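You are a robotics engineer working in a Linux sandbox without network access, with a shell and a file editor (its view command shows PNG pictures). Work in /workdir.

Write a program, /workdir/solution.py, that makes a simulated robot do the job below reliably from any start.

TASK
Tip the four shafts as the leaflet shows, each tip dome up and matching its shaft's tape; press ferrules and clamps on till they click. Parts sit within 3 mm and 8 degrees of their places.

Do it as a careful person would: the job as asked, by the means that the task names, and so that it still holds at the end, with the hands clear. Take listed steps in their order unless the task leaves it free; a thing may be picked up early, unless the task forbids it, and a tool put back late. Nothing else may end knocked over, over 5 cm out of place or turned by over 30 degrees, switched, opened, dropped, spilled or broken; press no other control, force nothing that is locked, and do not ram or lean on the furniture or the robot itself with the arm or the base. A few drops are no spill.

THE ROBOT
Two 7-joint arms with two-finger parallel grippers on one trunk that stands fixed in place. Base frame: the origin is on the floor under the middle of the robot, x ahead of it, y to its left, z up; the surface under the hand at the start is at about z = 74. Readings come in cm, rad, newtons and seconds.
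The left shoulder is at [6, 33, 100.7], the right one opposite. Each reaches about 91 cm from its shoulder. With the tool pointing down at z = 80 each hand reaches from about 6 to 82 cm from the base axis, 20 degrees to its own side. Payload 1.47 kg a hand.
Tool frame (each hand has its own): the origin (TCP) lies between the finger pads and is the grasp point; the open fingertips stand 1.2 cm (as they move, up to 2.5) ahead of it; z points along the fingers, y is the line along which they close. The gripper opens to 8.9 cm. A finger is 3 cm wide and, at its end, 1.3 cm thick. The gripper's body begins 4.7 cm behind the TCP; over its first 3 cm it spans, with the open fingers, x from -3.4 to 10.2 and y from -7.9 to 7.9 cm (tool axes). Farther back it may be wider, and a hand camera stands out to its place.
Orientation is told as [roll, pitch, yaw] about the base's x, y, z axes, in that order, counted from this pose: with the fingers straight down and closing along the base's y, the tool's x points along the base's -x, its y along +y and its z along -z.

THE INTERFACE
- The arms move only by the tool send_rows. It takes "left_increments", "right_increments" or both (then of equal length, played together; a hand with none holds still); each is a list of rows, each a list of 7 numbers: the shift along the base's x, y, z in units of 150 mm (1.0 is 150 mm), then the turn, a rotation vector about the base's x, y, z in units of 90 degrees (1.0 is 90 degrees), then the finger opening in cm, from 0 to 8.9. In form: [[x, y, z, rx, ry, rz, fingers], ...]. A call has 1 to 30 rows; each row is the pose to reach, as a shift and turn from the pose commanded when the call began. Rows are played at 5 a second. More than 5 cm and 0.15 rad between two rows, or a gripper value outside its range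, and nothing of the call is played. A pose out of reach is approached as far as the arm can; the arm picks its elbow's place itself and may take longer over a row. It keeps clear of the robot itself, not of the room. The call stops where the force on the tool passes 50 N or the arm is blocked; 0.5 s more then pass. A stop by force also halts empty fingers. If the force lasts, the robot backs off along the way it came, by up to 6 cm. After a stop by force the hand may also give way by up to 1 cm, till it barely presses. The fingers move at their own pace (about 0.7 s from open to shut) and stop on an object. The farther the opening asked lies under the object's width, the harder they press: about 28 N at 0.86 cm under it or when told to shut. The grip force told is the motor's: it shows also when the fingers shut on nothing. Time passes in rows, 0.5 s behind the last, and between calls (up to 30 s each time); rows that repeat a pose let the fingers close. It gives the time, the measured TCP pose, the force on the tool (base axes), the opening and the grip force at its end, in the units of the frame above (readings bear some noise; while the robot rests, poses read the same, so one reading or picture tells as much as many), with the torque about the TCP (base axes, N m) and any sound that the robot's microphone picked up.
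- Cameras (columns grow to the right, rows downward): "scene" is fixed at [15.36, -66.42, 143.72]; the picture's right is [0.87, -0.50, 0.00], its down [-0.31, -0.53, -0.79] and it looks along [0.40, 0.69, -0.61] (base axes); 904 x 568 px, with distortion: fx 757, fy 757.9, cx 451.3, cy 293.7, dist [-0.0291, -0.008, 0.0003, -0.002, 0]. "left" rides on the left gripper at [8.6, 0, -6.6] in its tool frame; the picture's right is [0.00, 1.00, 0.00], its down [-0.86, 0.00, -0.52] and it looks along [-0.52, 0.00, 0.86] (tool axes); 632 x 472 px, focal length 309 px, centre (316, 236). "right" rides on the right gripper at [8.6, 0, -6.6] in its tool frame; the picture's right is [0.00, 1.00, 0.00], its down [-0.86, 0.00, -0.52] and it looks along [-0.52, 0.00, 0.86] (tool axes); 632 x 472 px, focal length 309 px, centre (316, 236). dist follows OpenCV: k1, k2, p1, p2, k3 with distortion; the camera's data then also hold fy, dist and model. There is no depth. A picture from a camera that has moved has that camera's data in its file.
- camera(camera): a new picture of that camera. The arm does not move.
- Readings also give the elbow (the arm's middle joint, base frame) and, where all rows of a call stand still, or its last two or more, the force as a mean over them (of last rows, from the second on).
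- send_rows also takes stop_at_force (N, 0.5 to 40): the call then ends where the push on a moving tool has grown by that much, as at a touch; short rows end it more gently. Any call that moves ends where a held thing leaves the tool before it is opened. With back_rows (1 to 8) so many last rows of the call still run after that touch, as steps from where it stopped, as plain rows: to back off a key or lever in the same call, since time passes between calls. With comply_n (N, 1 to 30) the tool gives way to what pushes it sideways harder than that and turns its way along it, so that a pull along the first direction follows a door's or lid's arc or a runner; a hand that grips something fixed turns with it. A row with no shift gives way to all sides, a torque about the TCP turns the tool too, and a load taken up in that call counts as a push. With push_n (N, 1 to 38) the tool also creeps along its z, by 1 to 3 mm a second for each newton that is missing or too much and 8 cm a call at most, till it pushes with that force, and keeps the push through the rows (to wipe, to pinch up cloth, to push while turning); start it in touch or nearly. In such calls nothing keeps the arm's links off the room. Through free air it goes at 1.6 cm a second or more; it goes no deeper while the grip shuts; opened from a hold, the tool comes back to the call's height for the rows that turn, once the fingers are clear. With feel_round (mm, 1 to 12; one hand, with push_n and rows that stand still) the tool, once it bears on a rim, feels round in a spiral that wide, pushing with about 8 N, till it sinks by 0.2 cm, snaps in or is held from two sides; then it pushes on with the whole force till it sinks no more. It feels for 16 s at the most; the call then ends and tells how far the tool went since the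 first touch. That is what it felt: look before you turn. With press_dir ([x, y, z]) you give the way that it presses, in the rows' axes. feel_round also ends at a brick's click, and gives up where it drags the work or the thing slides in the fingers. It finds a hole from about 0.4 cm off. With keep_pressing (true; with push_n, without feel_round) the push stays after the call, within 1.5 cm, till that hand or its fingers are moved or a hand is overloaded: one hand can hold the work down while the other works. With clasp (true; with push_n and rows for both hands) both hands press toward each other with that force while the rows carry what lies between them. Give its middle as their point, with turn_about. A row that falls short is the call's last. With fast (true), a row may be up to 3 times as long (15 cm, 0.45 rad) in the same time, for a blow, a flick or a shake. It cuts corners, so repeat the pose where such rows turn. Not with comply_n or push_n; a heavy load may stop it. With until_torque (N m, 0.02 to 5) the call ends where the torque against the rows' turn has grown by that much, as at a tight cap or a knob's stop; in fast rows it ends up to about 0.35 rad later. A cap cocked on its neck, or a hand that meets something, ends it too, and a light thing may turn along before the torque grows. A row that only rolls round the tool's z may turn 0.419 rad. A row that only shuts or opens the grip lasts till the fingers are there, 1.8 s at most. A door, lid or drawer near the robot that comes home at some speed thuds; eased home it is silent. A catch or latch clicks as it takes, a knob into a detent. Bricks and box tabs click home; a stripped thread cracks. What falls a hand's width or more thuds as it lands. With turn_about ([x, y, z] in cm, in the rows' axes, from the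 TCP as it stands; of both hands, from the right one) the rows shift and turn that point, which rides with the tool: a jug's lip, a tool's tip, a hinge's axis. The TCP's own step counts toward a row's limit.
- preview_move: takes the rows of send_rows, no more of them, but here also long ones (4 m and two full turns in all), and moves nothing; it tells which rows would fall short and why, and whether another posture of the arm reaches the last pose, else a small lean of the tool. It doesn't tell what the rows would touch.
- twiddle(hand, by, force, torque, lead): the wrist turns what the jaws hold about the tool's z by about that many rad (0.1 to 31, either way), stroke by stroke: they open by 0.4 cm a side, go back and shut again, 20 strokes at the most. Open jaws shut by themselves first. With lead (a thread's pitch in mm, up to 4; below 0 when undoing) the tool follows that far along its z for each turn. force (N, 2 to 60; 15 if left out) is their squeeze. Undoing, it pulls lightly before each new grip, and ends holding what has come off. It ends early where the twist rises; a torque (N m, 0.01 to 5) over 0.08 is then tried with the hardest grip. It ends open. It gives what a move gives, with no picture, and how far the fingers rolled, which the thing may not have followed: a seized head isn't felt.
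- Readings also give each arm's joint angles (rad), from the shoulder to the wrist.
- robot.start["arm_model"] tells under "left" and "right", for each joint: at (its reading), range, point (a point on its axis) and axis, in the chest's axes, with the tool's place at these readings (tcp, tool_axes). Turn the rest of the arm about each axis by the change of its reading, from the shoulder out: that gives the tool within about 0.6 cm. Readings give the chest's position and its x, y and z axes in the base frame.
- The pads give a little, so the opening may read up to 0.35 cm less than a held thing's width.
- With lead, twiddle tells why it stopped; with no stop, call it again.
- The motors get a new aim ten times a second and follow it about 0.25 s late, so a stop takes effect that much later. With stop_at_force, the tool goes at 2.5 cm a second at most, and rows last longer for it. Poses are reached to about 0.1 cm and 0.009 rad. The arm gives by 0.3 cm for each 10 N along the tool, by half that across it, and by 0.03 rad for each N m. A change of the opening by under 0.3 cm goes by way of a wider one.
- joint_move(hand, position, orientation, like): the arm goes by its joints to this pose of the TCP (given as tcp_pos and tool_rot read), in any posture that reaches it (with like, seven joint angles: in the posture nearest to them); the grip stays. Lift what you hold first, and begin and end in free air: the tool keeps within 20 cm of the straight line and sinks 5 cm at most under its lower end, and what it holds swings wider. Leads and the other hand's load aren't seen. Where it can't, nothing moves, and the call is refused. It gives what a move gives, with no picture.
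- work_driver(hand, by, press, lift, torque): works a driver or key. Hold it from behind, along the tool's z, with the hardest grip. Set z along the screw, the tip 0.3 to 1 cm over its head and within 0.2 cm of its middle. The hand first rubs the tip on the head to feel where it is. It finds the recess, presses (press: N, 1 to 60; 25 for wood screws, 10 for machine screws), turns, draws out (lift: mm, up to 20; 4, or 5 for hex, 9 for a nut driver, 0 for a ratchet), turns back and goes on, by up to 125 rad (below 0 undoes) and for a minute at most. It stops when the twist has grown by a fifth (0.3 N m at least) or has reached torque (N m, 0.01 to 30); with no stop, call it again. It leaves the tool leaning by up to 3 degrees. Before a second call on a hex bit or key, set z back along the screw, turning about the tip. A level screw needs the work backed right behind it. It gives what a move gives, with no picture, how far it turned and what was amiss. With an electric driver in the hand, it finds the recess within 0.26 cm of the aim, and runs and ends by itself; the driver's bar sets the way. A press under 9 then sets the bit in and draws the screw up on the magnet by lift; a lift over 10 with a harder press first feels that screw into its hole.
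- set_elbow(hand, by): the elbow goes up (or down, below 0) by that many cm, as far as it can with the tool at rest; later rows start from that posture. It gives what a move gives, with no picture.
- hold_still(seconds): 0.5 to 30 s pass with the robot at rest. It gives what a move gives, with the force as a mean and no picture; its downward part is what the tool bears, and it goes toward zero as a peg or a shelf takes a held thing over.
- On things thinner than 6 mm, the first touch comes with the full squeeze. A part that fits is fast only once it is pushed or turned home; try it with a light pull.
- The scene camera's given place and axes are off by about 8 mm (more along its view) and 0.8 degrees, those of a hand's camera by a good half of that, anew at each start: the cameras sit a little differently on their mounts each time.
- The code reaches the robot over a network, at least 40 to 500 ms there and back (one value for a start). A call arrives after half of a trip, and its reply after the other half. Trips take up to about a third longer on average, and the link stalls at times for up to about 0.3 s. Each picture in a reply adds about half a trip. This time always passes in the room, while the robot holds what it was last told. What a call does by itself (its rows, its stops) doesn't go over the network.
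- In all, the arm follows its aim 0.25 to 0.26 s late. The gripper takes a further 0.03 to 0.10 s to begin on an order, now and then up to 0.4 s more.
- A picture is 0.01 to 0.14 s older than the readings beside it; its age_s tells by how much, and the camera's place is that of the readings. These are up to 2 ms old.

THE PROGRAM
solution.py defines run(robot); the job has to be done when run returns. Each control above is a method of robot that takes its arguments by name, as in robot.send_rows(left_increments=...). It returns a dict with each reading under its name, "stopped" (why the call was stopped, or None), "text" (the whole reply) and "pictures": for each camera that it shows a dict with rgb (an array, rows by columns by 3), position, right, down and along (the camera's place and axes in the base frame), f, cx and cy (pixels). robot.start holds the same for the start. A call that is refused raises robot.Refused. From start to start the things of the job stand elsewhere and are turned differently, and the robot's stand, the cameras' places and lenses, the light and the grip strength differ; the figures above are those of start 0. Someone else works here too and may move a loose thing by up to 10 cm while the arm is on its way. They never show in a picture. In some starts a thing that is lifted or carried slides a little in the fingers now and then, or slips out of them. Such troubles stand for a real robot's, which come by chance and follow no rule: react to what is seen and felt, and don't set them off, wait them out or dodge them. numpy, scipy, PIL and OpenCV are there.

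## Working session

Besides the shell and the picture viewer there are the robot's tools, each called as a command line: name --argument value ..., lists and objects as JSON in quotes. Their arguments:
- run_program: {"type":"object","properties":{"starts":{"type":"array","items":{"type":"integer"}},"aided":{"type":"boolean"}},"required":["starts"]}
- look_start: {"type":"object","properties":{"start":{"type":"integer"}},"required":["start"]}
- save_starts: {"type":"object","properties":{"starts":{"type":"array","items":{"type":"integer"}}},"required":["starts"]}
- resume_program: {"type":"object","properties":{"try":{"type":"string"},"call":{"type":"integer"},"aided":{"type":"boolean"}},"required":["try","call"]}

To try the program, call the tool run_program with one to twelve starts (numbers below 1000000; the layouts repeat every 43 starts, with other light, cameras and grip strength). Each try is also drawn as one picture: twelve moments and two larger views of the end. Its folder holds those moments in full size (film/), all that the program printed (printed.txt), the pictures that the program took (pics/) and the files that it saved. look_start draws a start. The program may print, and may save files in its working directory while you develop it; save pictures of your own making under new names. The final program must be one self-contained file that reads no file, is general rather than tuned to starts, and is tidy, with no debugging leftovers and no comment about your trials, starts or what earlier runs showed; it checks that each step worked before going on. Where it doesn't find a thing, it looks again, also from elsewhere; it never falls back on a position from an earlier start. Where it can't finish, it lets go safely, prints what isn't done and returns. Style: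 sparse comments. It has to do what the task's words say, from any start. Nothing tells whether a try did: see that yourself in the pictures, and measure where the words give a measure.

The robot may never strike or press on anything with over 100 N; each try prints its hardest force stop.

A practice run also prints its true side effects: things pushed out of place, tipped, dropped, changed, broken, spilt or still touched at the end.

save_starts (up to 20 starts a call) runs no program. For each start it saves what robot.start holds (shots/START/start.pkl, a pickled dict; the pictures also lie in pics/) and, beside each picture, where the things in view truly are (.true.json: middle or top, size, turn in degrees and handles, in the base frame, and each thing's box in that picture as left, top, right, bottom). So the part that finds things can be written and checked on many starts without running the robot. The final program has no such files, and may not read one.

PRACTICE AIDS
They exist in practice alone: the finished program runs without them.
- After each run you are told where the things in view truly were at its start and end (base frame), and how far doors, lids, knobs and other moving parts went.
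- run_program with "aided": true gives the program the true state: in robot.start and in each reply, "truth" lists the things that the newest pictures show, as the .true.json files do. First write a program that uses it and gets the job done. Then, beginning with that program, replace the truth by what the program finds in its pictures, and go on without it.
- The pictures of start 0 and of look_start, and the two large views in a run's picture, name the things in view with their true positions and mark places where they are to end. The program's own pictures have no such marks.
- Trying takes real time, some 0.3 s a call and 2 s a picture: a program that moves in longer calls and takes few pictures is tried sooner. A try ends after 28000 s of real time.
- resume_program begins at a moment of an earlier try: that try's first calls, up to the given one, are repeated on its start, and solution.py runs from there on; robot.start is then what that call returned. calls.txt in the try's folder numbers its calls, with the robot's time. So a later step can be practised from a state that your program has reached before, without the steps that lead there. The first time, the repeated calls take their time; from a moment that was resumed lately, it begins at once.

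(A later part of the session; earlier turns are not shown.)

```bash
cd /workdir; wc -l src/*; cat src/j_job*
```

```text
    96 src/a_core.py
   295 src/b_hand.py
    61 src/c_shapes.py
    71 src/d_space.py
   163 src/e_station.py
   223 src/f_parts.py
   261 src/g_bench.py
   218 src/h_grasp.py
   174 src/i_handle.py
   399 src/j_job.py
  1961 total
SHAFT_SHAPES = (SHAFT, FERRULED_SHAFT, TIPPED_SHAFT, SHAFT_FOOT)
TIP_SEAT = STACK_TOPS[1] + TIP.half
# How far under the tip's top a clamp's ring is round the tip, and surely round the ferrule.
RING_IN, RING_ON = 0.6, 1.3
# Views of a shaft's top, as the hand's tilt, the camera's elevation and its distance.
LEVEL_VIEWS = [(50, 7, 12), (40, 6.5, 14), (55, 9, 11)]
WINDOW_VIEWS = [(25, 22, 15), (10, 37, 15)]


def sight_shafts(view, station, shaft):
    """Where the view shows the foot of a shaft, judged from the whole row."""
    def score(shifts):
        sums = 0
        for k, (foot, stack) in enumerate(zip(station.shafts, station.stacks)):
            contour = SHAFT_SHAPES[stack].contour(view.eye, foot + shifts, UP + 0 * shifts)
            sums = sums + np.array(view.match(contour)) * (2 if k == shaft else 1)
        return sums[0] / (sums[1] + 20) - 0.1 * (shifts ** 2).sum(1)

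    shift, _ = max((maximise(score, np.zeros(3), [spread] * 3, 12) for spread in (0.08, 0.2)), key=lambda fit: fit[1])
    note("  shafts", shift, round(_, 2))  # DEV
    return station.shafts[shaft] + shift


def sight_load(view, load):
    """The held part in the tool's frame, as the view shows it."""
    def varied(changes):
        return load.centre + changes[:, :3], Rotation.from_rotvec(np.outer(changes[:, 3], [0, 1, 0])).apply(load.axis)

    def score(changes):
        centres, axes = varied(changes)
        doubt = np.log1p((changes / [0.3, 0.08, 0.1, 0.02]) ** 2).sum(1)
        return shape_score([view], load.shape, view.tcp + centres @ view.tool.T, axes @ view.tool.T, load.kind) - 0.008 * doubt

    fits = [maximise(score, [0, 0, slid, 0], np.array([0.1, 0.05, 0.05, 0.01]) * wide, 12) for slid, wide in ((0, 0.6), (0, 1.5), (0, 4), (0.6, 3))]
    change, value = max(fits, key=lambda fit: fit[1])
    note("  load", load.kind, change * [1, 1, 1, 57], round(value, 2))  # DEV
    (centre,), (axis,) = varied(change[None])
    return Part(load.kind, centre, axis, value)


def shows_tip_in_clamp(view, foot):
    """Whether the clamp's windows show something much darker than the ferrule where the tip belongs."""
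    toward = heading(view.eye - foot)
    wall = foot + np.array([0.66 * turn(toward + angle)[:, 0] for angle in range(-55, 56, 5)])
    tip, ferrule = (np.percentile(view.colour(wall[:, None] + np.outer(heights, UP)).min(-1).mean(1), 85) for heights in ((7.9, 8.0, 8.1), (6.9, 7.2, 7.5)))
    note("  window", round(tip, 2), round(ferrule, 2))  # DEV
    return tip < 0.65 * ferrule


class Job(Handler):
    def __init__(self, robot):
        super().__init__(robot)
        self.carried, self.failures, self.tipless, self.troubled = None, [], set(), False
        # Fitting shapes to a picture that shows too little ends in one of the last two.
        self.setbacks = (Trouble, robot.Refused, ValueError, cv2.error)

    def hover(self, shaft, height):
        """Brings the held part's foot to this height over the top of the shaft."""
        hand, load = self.hand, self.hand.grasp.load
        for yaw in self.station.yaw + hand.left * np.array([0, 0, 15, 30, -15, 50, 70]):
            foot = tool_axes(yaw, 0) @ (load.centre - load.shape.half * load.axis)
            if self.try_travel(np.array([*(self.station.top(shaft) + height * UP - foot), yaw, 0])):
                hand.trim()
                self.check_hold()
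                return
            self.untwist()
        self.failures.append((hand, self.station.top(shaft)))
        raise Trouble("no way to the shaft")

    def sight_contact(self, shaft):
        """Looks where the TCP will be when the held part meets the shaft's top; returns that and the part in the tool's frame."""
        hand, station, view = self.hand, self.station, self.hand.look()
        load = sight_load(view, hand.grasp.load)
        held = load.moved(view.tool, view.tcp)
        view.hide_behind([held.solid()])
        top = sight_shafts(view, station, shaft) + station.top(shaft) - station.shafts[shaft]
        note("aim", top - held.centre + held.shape.half * held.axis, hand.pose[:3], truth_near(held.centre), held.centre)  # DEV
        return hand.pose[:3] + top - held.centre + held.shape.half * held.axis, load

    def aim(self, shaft, heights):
        """Looks and comes down to each height in turn; returns the contact on which the looks agree, and the load."""
        hand, contacts = self.hand, []
        hand.move([hand.pose], hold=3)
        for height in heights + heights[-1:] * 2:
            seen, load = self.sight_contact(shaft)
            contacts.append(seen)
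            contact = np.median(contacts, 0)
            hand.move([[*(contact + height * UP), *hand.pose[3:]]], step=0.5, hold=2)
            self.check_hold()
            if len(contacts) >= len(heights) and np.linalg.norm((seen - contact)[:2]) < 0.08:
                break
        return contact, load

    def fit_ferrule(self, shaft):
        hand = self.hand
        self.hover(shaft, 1.3)
        self.aim(shaft, [0.8, 0.5])
        hand.lower(2.0, step=0.2)
        if not hand.snapped:
            hand.press(12, 1, feel_round=4)
        hand.press(12 if hand.snapped else 16)
        if not hand.snapped:
            hand.shift(3 * UP, step=0.5)
            raise Trouble("the ferrule did not click")
        self.let_go(3)

    def tip_offset(self, shaft):
        """How far the tip is seen to sit from the shaft's axis; infinite if it is not seen there."""
        hand, view = self.hand, self.hand.look()
        if hand.grasp:
            view.hide_behind([hand.grasp.load.moved(view.tool, view.tcp).solid()])
        seat = sight_shafts(view, self.station, shaft) + TIP_SEAT * UP
        tip = Part(self.station.tapes[shaft], seat, UP, 0)
        centre, score = sight_part(view, tip, 0.6)
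        note("  tip on shaft", centre - seat, round(score, 2), truth_near(seat))  # DEV
        return np.linalg.norm(centre - seat) if score > 0.38 and has_its_colour([view], tip) else np.inf

    def centre_tip(self, middle, squeeze):
        """Two pinches at right angles, on tip and ferrule together, centre the one on the other."""
        hand = self.hand
        level, yaw = middle[2] + finger_reach(1.4) - 1.1, hand.pose[3]
        for pinch in (yaw + 90 * hand.left, yaw):
            hand.move([[*middle[:2], level + 2.2, *hand.pose[3:]], [*middle[:2], level + 2.2, pinch, 0]])
            hand.trim()
            hand.move([[*middle[:2], level + 2.0, pinch, 0]], hold=0)
            if hand.lower(2.0, step=0.4):
                raise Trouble("the fingers met the tip")
            for width in (squeeze, 1.7, 2.8):
                hand.grip(width)
        hand.shift(2.5 * UP, step=1.0)

    def fit_tip(self, shaft):
        hand = self.hand
        self.hover(shaft, 1.3)
        _, load = self.aim(shaft, [0.7, 0.4])
        if not hand.lower(1.0, step=0.12, force=3):
            raise Trouble("the tip did not meet the ferrule")
        hand.shift(0.05 * UP, hold=0)
        middle = hand.pose[:3] + hand.axes @ load.centre
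        self.let_go(1.0)
        for squeeze in (0.75, 0.45):
            self.centre_tip(middle, squeeze)
            offset = self.tip_offset(shaft)
            if not 0.14 < offset < 0.6:
                break
        if offset > 0.25:
            raise Trouble("the tip does not sit in the middle")

    def doubt_tip(self, shaft, axis=UP):
        """Counts the shaft's tip as loose again."""
        station = self.station
        station.stacks[shaft] = 1
        self.parts.append(Part(station.tapes[shaft], station.shafts[shaft] + TIP_SEAT * UP, axis, 0, known_way=axis[2] < 0))

    def side_view(self, shaft, attitudes):
        """A picture of the shaft's top from the side, by whichever hand gets there."""
        seat = self.station.shafts[shaft] + TIP_SEAT * UP
        for hand in sorted(self.hands, key=lambda hand: hand is not self.hand):
            self.use(hand)
            self.open_to(OPEN)
            self.untwist()
            for (tilt, rise, distance), swing in itertools.product(attitudes, (0, -20, 20, -40)):
                yaw, rise = self.station.yaw + swing * hand.left, np.radians(rise)
                pose = camera_pose(seat + distance * turn(yaw) @ [-np.cos(rise), 0, np.sin(rise)], yaw, tilt)
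                if self.is_free(pose, self.airspace()) and self.try_travel(pose):
                    return hand.look()
        raise Trouble("no way to look at the shaft from the side")

    def check_dome(self, shaft):
        """Looks at the tip's profile; if its flat side is up, it must come off again."""
        votes = 0
        for first in range(len(LEVEL_VIEWS)):
            view = self.side_view(shaft, LEVEL_VIEWS[first:] + LEVEL_VIEWS[:first])
            tip = Part(self.station.tapes[shaft], sight_shafts(view, self.station, shaft) + (TIP_SEAT + 0.05) * UP, UP, 0)
            votes += dome_on_seat(view, tip.centre) + 0.5 * dome_profile(view, tip)
            note("DOME", len(KEPT) - 1, self.station.tapes[shaft], round(votes, 2), truth_near(self.station.top(shaft)))  # DEV
            if abs(votes) > 1.5:
                break
        if votes < 0:
            self.doubt_tip(shaft, -UP)

    def ease_ring(self, shaft, level):
        """Works a clamp's ring that is round the tip over the ferrule's rim, by sight and by the rim's sideways push."""
        hand, aside = self.hand, np.zeros(3)
        for attempt in range(6):
            if not RING_IN < level - hand.pose[2] < RING_ON:
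                break
            if attempt:
                aside = 0.5 * aside + 0.07 * unit(hand.read("force") * [1, 1, 0])
                hand.shift(0.2 * UP, hold=3)
                contact, _ = self.sight_contact(shaft)
                hand.shift(np.clip(contact + aside - hand.pose[:3], -0.3, 0.3) * [1, 1, 0], hold=2)
            hand.lower(hand.pose[2] - level + RING_ON + 0.3, step=0.1, force=7)
            note("CLAMP wiggled", round(level - hand.pose[2], 2), hand.read("force"))  # DEV

    def sink_clamp(self, shaft, level):
        """Pushes the clamp over the tip, which it meets at this level of the TCP; says whether its ring got round the ferrule."""
        hand = self.hand
        hand.lower(2.0, step=0.15, force=3)
        note("CLAMP first", round(level - hand.pose[2], 2))  # DEV
        if level - hand.pose[2] < RING_ON:
            hand.press(8, 5)
            hand.follow([hand.pose], hold=2)
            hand.sync()
            note("CLAMP pressed", round(level - hand.pose[2], 2), hand.read("force"))  # DEV
            self.ease_ring(shaft, level)
        return level - hand.pose[2] >= RING_ON

    def fit_clamp(self, shaft):
        hand = self.hand
        for nudge in (0, 0.1, -0.1, 0):
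            self.hover(shaft, 2.4)
            if self.tip_offset(shaft) > 0.3:
                self.doubt_tip(shaft)
                raise Trouble("the tip is not in its place")
            contact, _ = self.aim(shaft, [1.0, 0.6, 0.4])
            if nudge:
                hand.shift(nudge * hand.axes[:, 0])
            if self.sink_clamp(shaft, contact[2]):
                hand.lower(hand.pose[2] - contact[2] + 4.0, step=0.25, force=5)
                hand.press(12)
                if not hand.snapped:
                    hand.press(18)
                note("CLAMP end", round(contact[2] - hand.pose[2], 2), hand.snapped)  # DEV
            if hand.snapped:
                self.let_go(3)
                return
            hand.move([[*hand.pose[:2], contact[2] + 2.4, *hand.pose[3:]]], step=0.3)
        raise Trouble("the clamp did not click")

    def check_clamp(self, shaft):
        """Looks whether the tip is still under the clamp. The clamp stays on in any case, as it would take the ferrule along."""
        for attitudes in (WINDOW_VIEWS, WINDOW_VIEWS[::-1]):
            view = self.side_view(shaft, attitudes)
            if shows_tip_in_clamp(view, sight_shafts(view, self.station, shaft)):
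                return
        self.tipless.add(shaft)

    def fit(self, shaft):
        hand, station = self.hand, self.station
        kind, stack = hand.grasp.part.kind, station.stacks[shaft]
        perch = Part(kind, station.top(shaft) + shape_of(kind).half * UP, UP, 0)
        try:
            (self.fit_ferrule, self.fit_tip, self.fit_clamp)[stack](shaft)
        except Trouble:
            if hand.snapped and hand.grasp:
                self.let_go(3)
            if not self.holds():
                self.parts.append(perch)
            raise
        station.stacks[shaft] += 1
        if stack:
            (self.check_dome if stack == 1 else self.check_clamp)(shaft)

    def choose(self, shaft):
        """The part to deal with next for this shaft, or None if none is known."""
        station, perched = self.station, self.perched()
        own = [part for part in perched if station.is_on(shaft, part.centre)]
        if own:
            return max(own, key=lambda part: part.centre[2] + part.shape.half)

        def effort(part):
            failed = sum(np.linalg.norm(place - part.centre) < 1.5 for _, place in self.failures)
            return 20 * (part.lean > 10 and (part.lean < 170 or part.known_way)) + 30 * failed + np.linalg.norm(part.centre - station.top(shaft))

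        found = [part for part in self.parts if part.kind == station.needs(shaft)[0] and part not in perched]
        return self.carried if self.carried in found else min(found, key=effort, default=None)

    def search(self, kind):
        """Looks the place over again, more widely each time, and then with the other hand."""
        if self.searches == 4:
            self.foreign = [part for part in self.foreign if part.kind != kind]
        if self.searches % 3 == 2:
            self.use(self.hands[self.hand is self.hands[0]])
        self.survey(2 * (self.searches % 3))
        self.searches += 1

    def step(self, shaft):
        """Does the next thing that brings the shaft on, with the hand that suits it best."""
        part, goal = self.choose(shaft), self.station.top(shaft)
        if part is None:
            self.search(self.station.needs(shaft)[0])
            return

        def fitness(hand):
            here, there = (sum(other is hand and np.linalg.norm(place - point) < 1.5 for other, place in self.failures) for point in (part.centre, goal))
            return 9 * reaches(hand, part.centre) + 2 * reaches(hand, goal) + (hand is self.hand) - 2.5 * here - 1.5 * there

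        self.use(max(self.hands, key=fitness))
        try:
            if part in self.parts:
                self.deal_with(part, shaft)
        except OutOfReach:
            note("REACH", __import__("sys").exc_info()[1])  # DEV
            self.failures.append((self.hand, part.centre))

    def deal_with(self, part, shaft):
        """Fits the part if it stands ready; otherwise turns it over, moves it or makes room round it."""
        station = self.station
        if not self.inspect(part):
            self.mistakes.append(part)
            self.parts.remove(part)
            if not station.is_on(shaft, part.centre):
                self.search(part.kind)
            return
        self.searches = 0
        self.untwist()
        if part.lean < 10 or part.lean > 170:
            part.axis = UP * np.sign(part.axis[2])
            for level in station.table + np.array([0, 1, 3, STACK_TOPS[1]]):
                if abs(part.bottom - level) < 0.25 and (part.shape is not TIP or part.lean < 10):
                    part.centre[2] = level + part.shape.half
        ready = part.lean < 10 and part.kind == station.needs(shaft)[0] and reaches(self.hand, station.top(shaft))
        for limit in (CLEAN, BOLD):
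            if grasp := ready and self.first_in_reach(self.clear_grasps(part, fitting_grasps(self.hand, part), limit)):
                self.take(grasp)
                self.fit(shaft)
                return
            if self.move_part(part, limit):
                self.carried = self.parts[-1]
                return
            if limit == CLEAN and self.make_room(part):
                return
        if not self.pinch_out(part):
            raise OutOfReach(f"no way to grip the {part.kind}")

    def recover(self):
        """Gets the hand clear and empty, and looks the place over again."""
        hand = self.hand
        if not self.holds():
            hand.grasp = None
            hand.grip(max(hand.width, hand.opening + 0.8))
        self.rise()
        if hand.grasp:
            self.untwist()
            self.set_down()
        self.survey()

    def build_up(self, shaft, stack):
        """Works on the shaft until it bears this many parts; False if that is given up."""
        self.searches = 0
        for _ in range(26):
            if self.station.stacks[shaft] >= stack or self.searches > 8:
                break
            try:
                note("=====", stack - 1, shaft, self.hand.reading["t"])  # DEV
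                if self.troubled:
                    self.recover()
                    self.troubled = False
                self.step(shaft)
            except self.setbacks as trouble:
                note("TROUBLE", trouble, "" if isinstance(trouble, Trouble) else __import__("traceback").format_exc())  # DEV
                print("Going on after trouble:", trouble)
                self.troubled = True
        return self.station.stacks[shaft] >= stack

    def work(self):
        """Follows the leaflet's steps, and then once more for any shaft that had to be passed over."""
        for _ in range(2):
            shafts = range(4)
            for stack in (1, 2, 3):
                shafts = [shaft for shaft in shafts if self.build_up(shaft, stack)]

    def finish(self):
        """Lets go of anything held and takes the hand away."""
        hand = self.hand
        if self.holds():
            try:
                self.rise()
                self.set_down()
            except Trouble:
                hand.lower(hand.pose[2] - self.station.table, step=0.5)
                self.let_go(3)
        self.park(hand)

    def lacks(self):
        """What is not done, in words."""
        if not self.station or not self.station.tapes:
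            return ["no shaft was tipped"]
        return [f"the shaft with the {tape} tape lacks its " + ", ".join("tip" if kind == tape else kind for kind in needs)
                for shaft, tape in enumerate(self.station.tapes) if (needs := self.station.needs(shaft) + [tape] * (shaft in self.tipless))]


def run(robot):
    job = Job(robot)
    try:
        for hand in job.hands:
            job.park(hand)
        job.find_rack()
        job.use(job.hands[int(job.station.middle[1] > 2)])
        job.work()
    except job.setbacks as trouble:
        print("Stopped:", trouble)
    try:
        job.finish()
    except job.setbacks as trouble:
        print("The hand could not be parked:", trouble)
    lacks = job.lacks()
    print("Not done: " + "; ".join(lacks) if lacks else "All four shafts are tipped and clamped.")
```

```bash
cd /workdir; ls -lt dev | head -50; cat src/a_core.py; cat src/b_hand.py
```

```text
total 132
-rw-r--r-- 1 agent agent 1979 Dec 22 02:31 clampexp.py
-rw-r--r-- 1 agent agent 1188 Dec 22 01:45 dome2.py
-rw-r--r-- 1 agent agent  534 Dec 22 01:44 domeview.py
-rw-r--r-- 1 agent agent 3408 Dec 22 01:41 domeset.py
-rw-r--r-- 1 agent agent  853 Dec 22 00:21 trace.py
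-rw-r--r-- 1 agent agent 1429 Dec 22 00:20 tapes.py
-rw-r--r-- 1 agent agent 1594 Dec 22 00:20 verify.py
-rw-r--r-- 1 agent agent 1560 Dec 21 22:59 pinchtest.py
-rw-r--r-- 1 agent agent  915 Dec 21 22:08 dragtest.py
-rw-r--r-- 1 agent agent 1252 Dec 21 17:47 faults.py
-rw-r--r-- 1 agent agent 1307 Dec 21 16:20 report.py
-rw-r--r-- 1 agent agent  753 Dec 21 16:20 spoil.py
-rw-r--r-- 1 agent agent 1128 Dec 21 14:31 exp5.py
-rw-r--r-- 1 agent agent 1126 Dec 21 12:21 exp4.py
-rwxr-xr-x 1 agent agent  356 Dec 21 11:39 show.sh
-rw-r--r-- 1 agent agent 1088 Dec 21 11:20 cases.py
-rw-r--r-- 1 agent agent 1439 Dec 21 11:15 exp3.py
-rw-r--r-- 1 agent agent  517 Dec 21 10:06 sub.py
-rw-r--r-- 1 agent agent 1515 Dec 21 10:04 dev.py
-rw-r--r-- 1 agent agent 2336 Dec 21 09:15 exp2.py
-rw-r--r-- 1 agent agent 1839 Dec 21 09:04 exp1.py
-rw-r--r-- 1 agent agent 4271 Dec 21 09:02 load.py
-rwxr-xr-x 1 agent agent  503 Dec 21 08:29 build.sh
-rw-r--r-- 1 agent agent 3336 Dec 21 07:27 collect.py
-rw-r--r-- 1 agent agent 1622 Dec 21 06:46 kin.py
-rw-r--r-- 1 agent agent 2980 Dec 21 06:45 lib0.py
-rw-r--r-- 1 agent agent 3769 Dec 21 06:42 meas.py
-rw-r--r-- 1 agent agent  768 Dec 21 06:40 ortho.py
-rw-r--r-- 1 agent agent 3770 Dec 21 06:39 ba.py
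-rw-r--r-- 1 agent agent  199 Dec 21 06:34 geo.py
-rw-r--r-- 1 agent agent  588 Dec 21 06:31 crops.py
-rw-r--r-- 1 agent agent  770 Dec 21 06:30 mont.py
"""Tips four cue shafts: ferrules first, then the tips by tape colour, then the clamps."""
import contextlib
import functools
import heapq
import itertools

import cv2
import numpy as np
from scipy.spatial.transform import Rotation

# Lengths are in cm and angles in degrees. A hand's pose is (x, y, z, yaw, tilt): its fingers
# close along a level line, and a positive tilt lowers its camera.
UP = np.array([0.0, 0.0, 1.0])
TOOL_DOWN = np.diag([-1.0, 1.0, -1.0])
OPEN = 8.9
CAMERA_AT = np.array([8.6, 0.0, -6.6])
CAMERA_PITCH = 31.1
# Straight stretches of an open finger's outline as its camera sees it, in tool axes.
FINGER_OUTLINE = np.array([
    [[-1.45, 4.44, -1.70], [-1.45, 4.44, 0.60]],
    [[-1.00, 4.44, 1.13], [1.00, 4.44, 1.13]],
    [[1.47, 4.72, 1.11], [1.47, 5.00, 1.11]],
    [[1.52, 5.14, 0.70], [1.52, 5.14, -0.20]],
    [[1.02, 5.605, -0.30], [1.02, 5.605, -2.30]]])
# Joint angles with the elbow out in front, from which the whole work place is in easy reach.
EASY_POSTURE = [-0.6, 0.7, 1.3, 1.9, -0.5, 1.3, -0.6]
rng = np.random.default_rng(0)


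class Trouble(Exception):
    """A step did not go as planned."""


class OutOfReach(Trouble):
    """The hand in use cannot get where it is needed."""


def unit(v):
    return v / (np.linalg.norm(v, axis=-1, keepdims=True) + 1e-12)


def turn(yaw):
    c, s = np.cos(np.radians(yaw)), np.sin(np.radians(yaw))
    return np.array([[c, -s, 0], [s, c, 0], [0, 0, 1]])


def tool_axes(yaw, tilt):
    c, s = np.cos(np.radians(tilt)), np.sin(np.radians(tilt))
    return turn(yaw) @ np.array([[c, 0, -s], [0, 1, 0], [s, 0, c]]) @ TOOL_DOWN


def heading(v):
    return np.degrees(np.arctan2(v[1], v[0]))


def finger_reach(width):
    """How far the fingertips stand ahead of the TCP."""
    return np.sqrt(30.25 - (width / 2 - 0.9) ** 2) - 3.0


def maximise(score, start, spread, rounds=16, size=120):
    """Cross-entropy search; score takes an array with one candidate in each row."""
    mean, spread = np.array(start, float), np.array(spread, float)
    cover = np.eye(len(mean))
    for _ in range(rounds):
        steps = rng.standard_normal((size, len(mean))) @ np.linalg.cholesky(cover).T
        steps[0] = 0
        best = steps[np.argsort(-score(mean + steps * spread))[:size // 7]]
        cover = 0.4 * cover + 0.6 * best.T @ best / len(best) + 1e-8 * np.eye(len(mean))
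        mean = mean + best.mean(0) * spread
    return mean, float(score(mean[None])[0])


def sample(image, pixels):
    """Bilinear lookup at (column, row) positions; zero outside the picture."""
    flat = np.clip(pixels, -9, 9999).astype(np.float32).reshape(-1, 2)
    padded = np.zeros((-(-len(flat) // 1024) * 1024, 2), np.float32)
    padded[:len(flat)] = flat
    found = cv2.remap(image, padded.reshape(-1, 1024, 2), None, cv2.INTER_LINEAR)
    return found.reshape(len(padded), -1)[:len(flat)].reshape(pixels.shape[:-1] + image.shape[2:])


def blur(image, sigma):
    return cv2.GaussianBlur(image, (0, 0), sigma)


def cheapest(options, surcharge, limit=np.inf):
    """Yields (cost, option) pairs, cheapest first; each option's surcharge is only worked out when needed."""
    heap = [(cost, k, False, option) for k, (cost, option) in enumerate(options)]
    heapq.heapify(heap)
    while heap and heap[0][0] < limit:
        cost, k, final, option = heapq.heappop(heap)
        if final:
            yield cost, option
        else:
            heapq.heappush(heap, (cost + surcharge(option), k, True, option))
def ramp(x, zero, one):
    return np.clip((x - zero) / (one - zero), 0, 1)


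# By log(red / green), log(green / blue) and log(red), once the board's wood has this colour:
BOARD_COLOUR = np.array([0.73, 0.66, 0.52])
COLOURS = {
    "ferrule": lambda a, b, red: ramp(b - 0.6 * a, 0.14, 0.06) * ramp(a, 0.4, 0.25) * ramp(red, -1.6, -0.25) ** 2,
    "clamp": lambda a, b, red: ramp(a, 0.24, 0.32) * ramp(b, 0.18, 0.28) * ramp(red + 1.6 * a, -0.05, 0.15),
    "blue": lambda a, b, red: ramp(a, -0.05, -0.3) * ramp(b, -0.05, -0.25),
    "green": lambda a, b, red: ramp(a, -0.05, -0.3) * ramp(b, 0.15, 0.35),
    "black": lambda a, b, red: ramp(red, -1.0, -1.35) * ramp(np.hypot(a, b), 0.45, 0.2),
    "brown": lambda a, b, red: ramp(a, 0.27, 0.35) * ramp(a, 0.7, 0.55) * ramp(b, 0.22, 0.34) * ramp(red + 1.6 * a, 0.25, 0.05)}
TIP_COLOURS = ("blue", "brown", "green", "black")


class View:
    """A hand camera's picture, with the corrected place of the camera."""

    def __init__(self, picture, hand):
        given = Rotation.from_matrix(np.array([picture[k] for k in ("right", "down", "along")]).T).as_matrix()
        self.axes = given @ Rotation.from_rotvec(hand.mount[3:]).as_matrix()
        self.eye = picture["position"] + given @ hand.mount[:3]
        self.tool = given @ camera_in_tool().T
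        self.tcp = picture["position"] - self.tool @ CAMERA_AT
        self.focal = picture["f"]
        self.centre = np.array([picture["cx"], picture["cy"]]) - 0.5
        self.rgb = (picture["rgb"] * hand.gains / 255).astype(np.float32)
        self.likenesses = {}
        smooth = blur(self.rgb, 0.8)
        self.slope = [cv2.Sobel(smooth, -1, *order) / 8 for order in ((1, 0), (0, 1))]
        self.clear = np.ones(self.rgb.shape[:2], np.float32)
        width = picture["opening"]
        for side, (thick, start, end) in itertools.product((1, -1), ((0.8, 0, 1.5), (1.3, 1, 5.5), (2.6, 4, 6))):
            corners = np.array(list(itertools.product(
                (-1.55, 1.55), side * (width / 2 + np.array([0, thick])), finger_reach(width) - np.array([start, end]))))
            outline = cv2.convexHull(self.project(self.tcp + corners @ self.tool.T).astype(np.float32))
            cv2.fillConvexPoly(self.clear, np.round(outline).astype(np.int32), 0)
        self.clear = cv2.erode(self.clear, np.ones((3, 3)))
        self.depth = np.full(self.clear.shape, 999, np.float32)

    def hide_behind(self, boxes):
        """From now on, what lies behind these boxes counts as unseen."""
        rows, columns = self.clear.shape
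        pixels = np.dstack(np.meshgrid(np.arange(columns), np.arange(rows)))
        rays = np.dstack([(pixels - self.centre) / self.focal, np.ones((rows, columns))]).astype(np.float32) @ self.axes.T.astype(np.float32)
        self.depth[:] = 999
        for box in boxes:
            self.depth = np.minimum(self.depth, box.hit(self.eye, rays))
        self.depth = cv2.erode(self.depth, np.ones((3, 3)))

    def project(self, points):
        d = (points - self.eye) @ self.axes
        return self.focal * d[..., :2] / np.maximum(d[..., 2:], 0.1) + self.centre

    def sees(self, points, slip=0.0):
        pixels = self.project(points) + slip
        return sample(self.clear, pixels) * (sample(self.depth, pixels) > (points - self.eye) @ self.axes[:, 2] - 0.7)

    def colour(self, points):
        return sample(self.rgb, self.project(points))

    def features(self):
        """Rays in the camera's axes toward distinctive spots, and their descriptions."""
        grey = (255 * np.clip(self.rgb.mean(2), 0, 1)).astype(np.uint8)
        spots, descriptions = cv2.SIFT_create(1500, contrastThreshold=0.015).detectAndCompute(grey, self.clear.astype(np.uint8))
        pixels = np.array([spot.pt for spot in spots]).reshape(-1, 2) - 0.25
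        return unit(np.column_stack([(pixels - self.centre) / self.focal, np.ones(len(pixels))])), descriptions

    def likeness(self, kind):
        """How much each pixel looks like a part of this kind, from 0 to 1."""
        if kind not in self.likenesses:
            red, green, blue = np.log(blur(self.rgb, 0.6) + 0.04).transpose(2, 0, 1)
            self.likenesses[kind] = COLOURS[kind](red - green, green - blue, red).astype(np.float32)
        return self.likenesses[kind]

    def match(self, contour, kind=None, slip=0.0):
        """For each candidate contour: how well the picture bears it out, and how much of it shows."""
        points, steps, outward = contour
        pixels = self.project(points)
        along = (self.project(points + 0.01 * steps) - pixels) * 100
        length = np.sqrt((along ** 2).sum(-1))
        across = along[..., ::-1] * [1, -1] / (length[..., None] + 1e-9)
        pixels = pixels + slip
        weight = length * self.sees(points, slip)
        slope = sample(self.slope[0], pixels) * across[..., :1] + sample(self.slope[1], pixels) * across[..., 1:]
        slope = np.sqrt((slope ** 2).sum(-1))
        value = np.sqrt(slope / (slope + 0.25))
        if kind:
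            image, out = self.likeness(kind), across * outward[..., None]
            value += 0.15 * sum(sample(image, pixels - gap * out) - sample(image, pixels + gap * out) for gap in (1.3, 3.5))
        return (value * weight).sum(-1), weight.sum(-1)


def camera_in_tool():
    c, s = np.cos(np.radians(CAMERA_PITCH)), np.sin(np.radians(CAMERA_PITCH))
    return np.array([[0, 1, 0], [-c, 0, -s], [-s, 0, c]]).T


def align(views, mount_play=(1e-4, 1e-6)):
    """Corrects the views' places so that the features they share agree.

    Returns the features' positions and the correction that is common to all views."""
    found = [view.features() for view in views]
    pairs, rays = [], []
    for i, j in itertools.combinations(range(len(views)), 2):
        if min(len(found[i][0]), len(found[j][0])) > 8 and np.linalg.norm(views[i].eye - views[j].eye) > 3:
            matches = [m for m, rival in cv2.BFMatcher().knnMatch(found[i][1], found[j][1], k=2) if m.distance < 0.75 * rival.distance]
            pairs += [(i, j)] * len(matches)
            rays += [(found[i][0][m.queryIdx], found[j][0][m.trainIdx]) for m in matches]
    if len(pairs) < 20:
        return np.zeros((0, 3)), np.zeros(6)
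    pairs, rays, rows = np.array(pairs), np.array(rays), np.arange(len(pairs))
    given_eyes, given_axes = np.array([view.eye for view in views]), np.array([view.axes for view in views])
    prior = np.vstack([np.tile(np.repeat([0.05, 0.0012], 3), (len(views), 1)), np.repeat(mount_play, 3)]).ravel()
    change = np.zeros((len(views) + 1, 6))
    for tolerance in np.geomspace(2 + 12 * mount_play[0], 0.25, 14) / views[0].focal:
        eyes = given_eyes + np.einsum("nij,nj->ni", given_axes, change[:-1, :3] + change[-1, :3])
        axes = given_axes @ Rotation.from_rotvec(change[:-1, 3:] + change[-1, 3:]).as_matrix()
        first, second = np.einsum("nkij,nkj->kni", axes[pairs], rays)
        base, normal = eyes[pairs[:, 1]] - eyes[pairs[:, 0]], np.cross(first, second)
        ranges = [(np.cross(base, ray) * normal).sum(1) / ((normal ** 2).sum(1) + 1e-9) for ray in (second, first)]
        points = eyes[pairs[:, 0]] + ranges[0][:, None] * first
        levers = np.cross(first, np.cross(second, base)), np.cross(second, np.cross(base, first))
        scale = tolerance * np.sqrt((levers[0] ** 2 + levers[1] ** 2).sum(1))
        miss = (base * normal).sum(1) / scale
        weight = (np.minimum(*ranges) > 6) * (np.maximum(*ranges) < 70) / (1 + (miss / 2) ** 2) ** 2
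        slopes = np.zeros((len(pairs),) + change.shape)
        for k, sign in enumerate((-1, 1)):
            slopes[rows, pairs[:, k]] = np.einsum("nij,nki->nkj", axes[pairs[:, k]], np.stack([sign * normal, levers[k]], 1)).reshape(-1, 6)
        slopes[:, -1] = slopes.sum(1)
        slopes = slopes.reshape(len(pairs), -1) / scale[:, None]
        change -= np.linalg.solve((slopes.T * weight) @ slopes + np.diag(prior ** -2),
                                  slopes.T @ (weight * miss) + change.ravel() / prior ** 2).reshape(-1, 6)
    for view, eye, turned in zip(views, eyes, axes):
        view.eye, view.axes = eye, turned
    return points[weight > 0.5], change[-1]


def fit_mount(hand, pictures):
    """Finds the camera's turn on its mount from the scene, and its shift from the outline of the open fingers."""
    brightest = dict(pictures[0], rgb=np.max([picture["rgb"] for picture in pictures], 0))
    outline = np.concatenate([FINGER_OUTLINE, FINGER_OUTLINE * [1, -1, 1]])
    steps = np.repeat(outline[:, 1] - outline[:, 0], 12, 0) / 12
    points = np.repeat(outline[:, 0], 12, 0) + steps * np.tile(np.arange(12) + 0.5, len(outline))[:, None]

    def score(shifts):
        moved = view.tcp + (points - shifts[:, None] @ camera_in_tool().T) @ view.tool.T
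        return agreement([view], lambda _: (moved, steps @ view.tool.T, None))

    for play in (0.5, 0.03):
        hand.mount = hand.mount + align([View(picture, hand) for picture in pictures], (play, 0.01))[1]
        view = View(brightest, hand)
        view.clear[:] = 1
        fits = [maximise(score, np.zeros(3), play * np.array([0.3, 0.4, 0.8]), size=300) for _ in range(3)]
        hand.mount[:3] += max(fits, key=lambda fit: fit[1])[0]


def between(start, path, step, angle):
    """Poses along a path, at most step and angle apart."""
    poses = []
    for pose in np.array(path, float):
        change = pose - start
        count = max(1, int(np.ceil(max(np.linalg.norm(change[:3]) / step, np.linalg.norm(change[3:]) / angle))))
        poses += [start + change * (k + 1) / count for k in range(count)]
        start = pose
    return poses


class Hand:
    def __init__(self, robot, side):
        self.robot, self.side = robot, side
        self.left = 1 if side == "left" else -1
        self.mount, self.gains, self.ready = np.zeros(6), np.ones(3), False
        self.width, self.grasp, self.held_width, self.snapped = OPEN, None, 0.0, False
        self.reading, self.offsets = robot.start, []
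        self.pose, self.axes = np.zeros(5), np.eye(3)
        self.sync()

    def read(self, name):
        return np.array(self.reading[f"{self.side}_{name}"])

    @property
    def opening(self):
        return float(self.read("width"))

    @property
    def twisted(self):
        """Whether the arm has drifted into a posture in which its joints soon meet their ends."""
        swivel, lean, _, _, _, wrist, _ = self.read("joint angles")
        return wrist < 0 or swivel > 1.5 or (lean < 0 and swivel < -0.5)

    def untwist(self):
        """Goes by the joints from high above the table to the easy posture, if the arm finds a way."""
        with contextlib.suppress(self.robot.Refused):
            self.reading = self.heed(self.robot.joint_move(
                hand=self.side, position=[40, 10 * self.left, 106], orientation=[0, 0, self.left * np.pi / 2], like=EASY_POSTURE))
            self.pose[3], self.axes = 90 * self.left, np.eye(3)
            self.sync()

    def sync(self):
        """Takes the measured pose for the commanded one."""
        self.pose[:3], self.offsets = self.read("tcp_pos"), []
        axes = Rotation.from_euler("xyz", self.read("tool_rot")).as_matrix() @ TOOL_DOWN
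        if np.abs(axes - self.axes).max() > 0.02:
            self.axes = axes
            self.pose[3] += (heading(axes[:, 1]) - self.pose[3] + 90) % 360 - 180
            self.pose[4] = np.degrees(np.arctan2(-axes[2, 0], -axes[2, 2]))

    def trim(self):
        """Corrects the commanded position by the latest readings taken in free air."""
        if self.offsets:
            mean = np.mean(self.offsets[-8:], 0)
            self.pose[:3] += mean
            self.offsets = [offset - mean for offset in self.offsets[-8:]]

    def unwound(self, yaw):
        """The equal yaw that lies within the wrist's travel."""
        return self.left * ((self.left * yaw + 75) % 360 - 75)

    def rows(self, poses):
        turns = Rotation.from_matrix([tool_axes(*pose[3:]) @ self.axes.T for pose in poses]).as_rotvec() / (np.pi / 2)
        for k in range(1, len(turns)):
            turns[k] = min(turns[k], turns[k] - 4 * unit(turns[k]), key=lambda way: np.linalg.norm(way - turns[k - 1]))
        return {self.side + "_increments": [
            [*map(float, (pose[:3] - self.pose[:3]) / 15), *map(float, rot), float(self.width)] for pose, rot in zip(poses, turns)]}

    def heed(self, reply):
        self.snapped |= any(line.startswith("heard") and "snap" in line for line in reply["text"].splitlines())
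        return reply

    def can_follow(self, path):
        try:
            text = self.heed(self.robot.preview_move(**self.rows(between(self.pose, path, 60, 60))))["text"]
        except self.robot.Refused:
            return False
        if "short" in text: note("  preview", path[-1], text[:200])  # DEV
        return "short" not in text

    def follow(self, path, step=4.0, hold=1, **options):
        """Plays the path; returns why it was stopped, or None."""
        poses = between(self.pose, path, step, 7) + [np.array(path[-1], float)] * hold
        for first in range(0, len(poses), 24):
            some = poses[first:first + 24]
            self.reading = self.heed(self.robot.send_rows(**self.rows(some), **options))
            if self.reading["stopped"] or "heard" in self.reading["text"] or "push_n" in options: note("  rows", options, self.reading["t"], self.read("tcp_pos"), self.read("force"), brief(self.reading["text"]))  # DEV
            self.pose, self.axes = some[-1].copy(), tool_axes(*some[-1][3:])
            stopped = self.reading["stopped"] or ("out of reach" in self.reading["text"] and "out of reach")
            if stopped or "push_n" in options:
                self.sync()
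            elif np.linalg.norm(self.read("force")) < 2.5:
                self.offsets.append(self.read("tcp_pos") - self.pose[:3])
            if stopped:
                return stopped
        return None

    def move(self, path, **options):
        if stopped := self.follow(path, **options):
            raise Trouble(f"a move was stopped: {stopped}")

    def shift(self, by, **options):
        self.move([self.pose + [*by, 0, 0]], **options)

    def lower(self, by, step=0.15, force=4):
        """Goes down until something is touched, and says whether it was."""
        start = self.pose.copy()
        stopped = self.follow([start - [0, 0, by, 0, 0]], step=step, hold=0, stop_at_force=force)
        if stopped and "as much as was asked" not in stopped:
            raise Trouble(f"a move was stopped: {stopped}")
        self.pose[:2], push = start[:2], self.read("force")[2]
        if push > force:
            self.shift(0.03 * (push - 1) * UP)
        return bool(stopped) or push > force

    def press(self, force, rows=3, **options):
        """Pushes along the fingers; returns how high the TCP then is."""
        self.follow([self.pose], hold=rows, push_n=force, **options)
        return self.pose[2]

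    def grip(self, width):
        self.width = min(width, OPEN)
        self.follow([self.pose], hold=1)
        return self.opening

    def picture(self):
        reply = self.heed(self.robot.camera(camera=self.side))
        keep(self, reply)  # DEV
        return dict(reply["pictures"][self.side], opening=self.opening)

    def look(self):
        return View(self.picture(), self)


def camera_pose(eye, yaw, tilt):
    return np.array([*(eye - tool_axes(yaw, tilt) @ CAMERA_AT), yaw, tilt])
```

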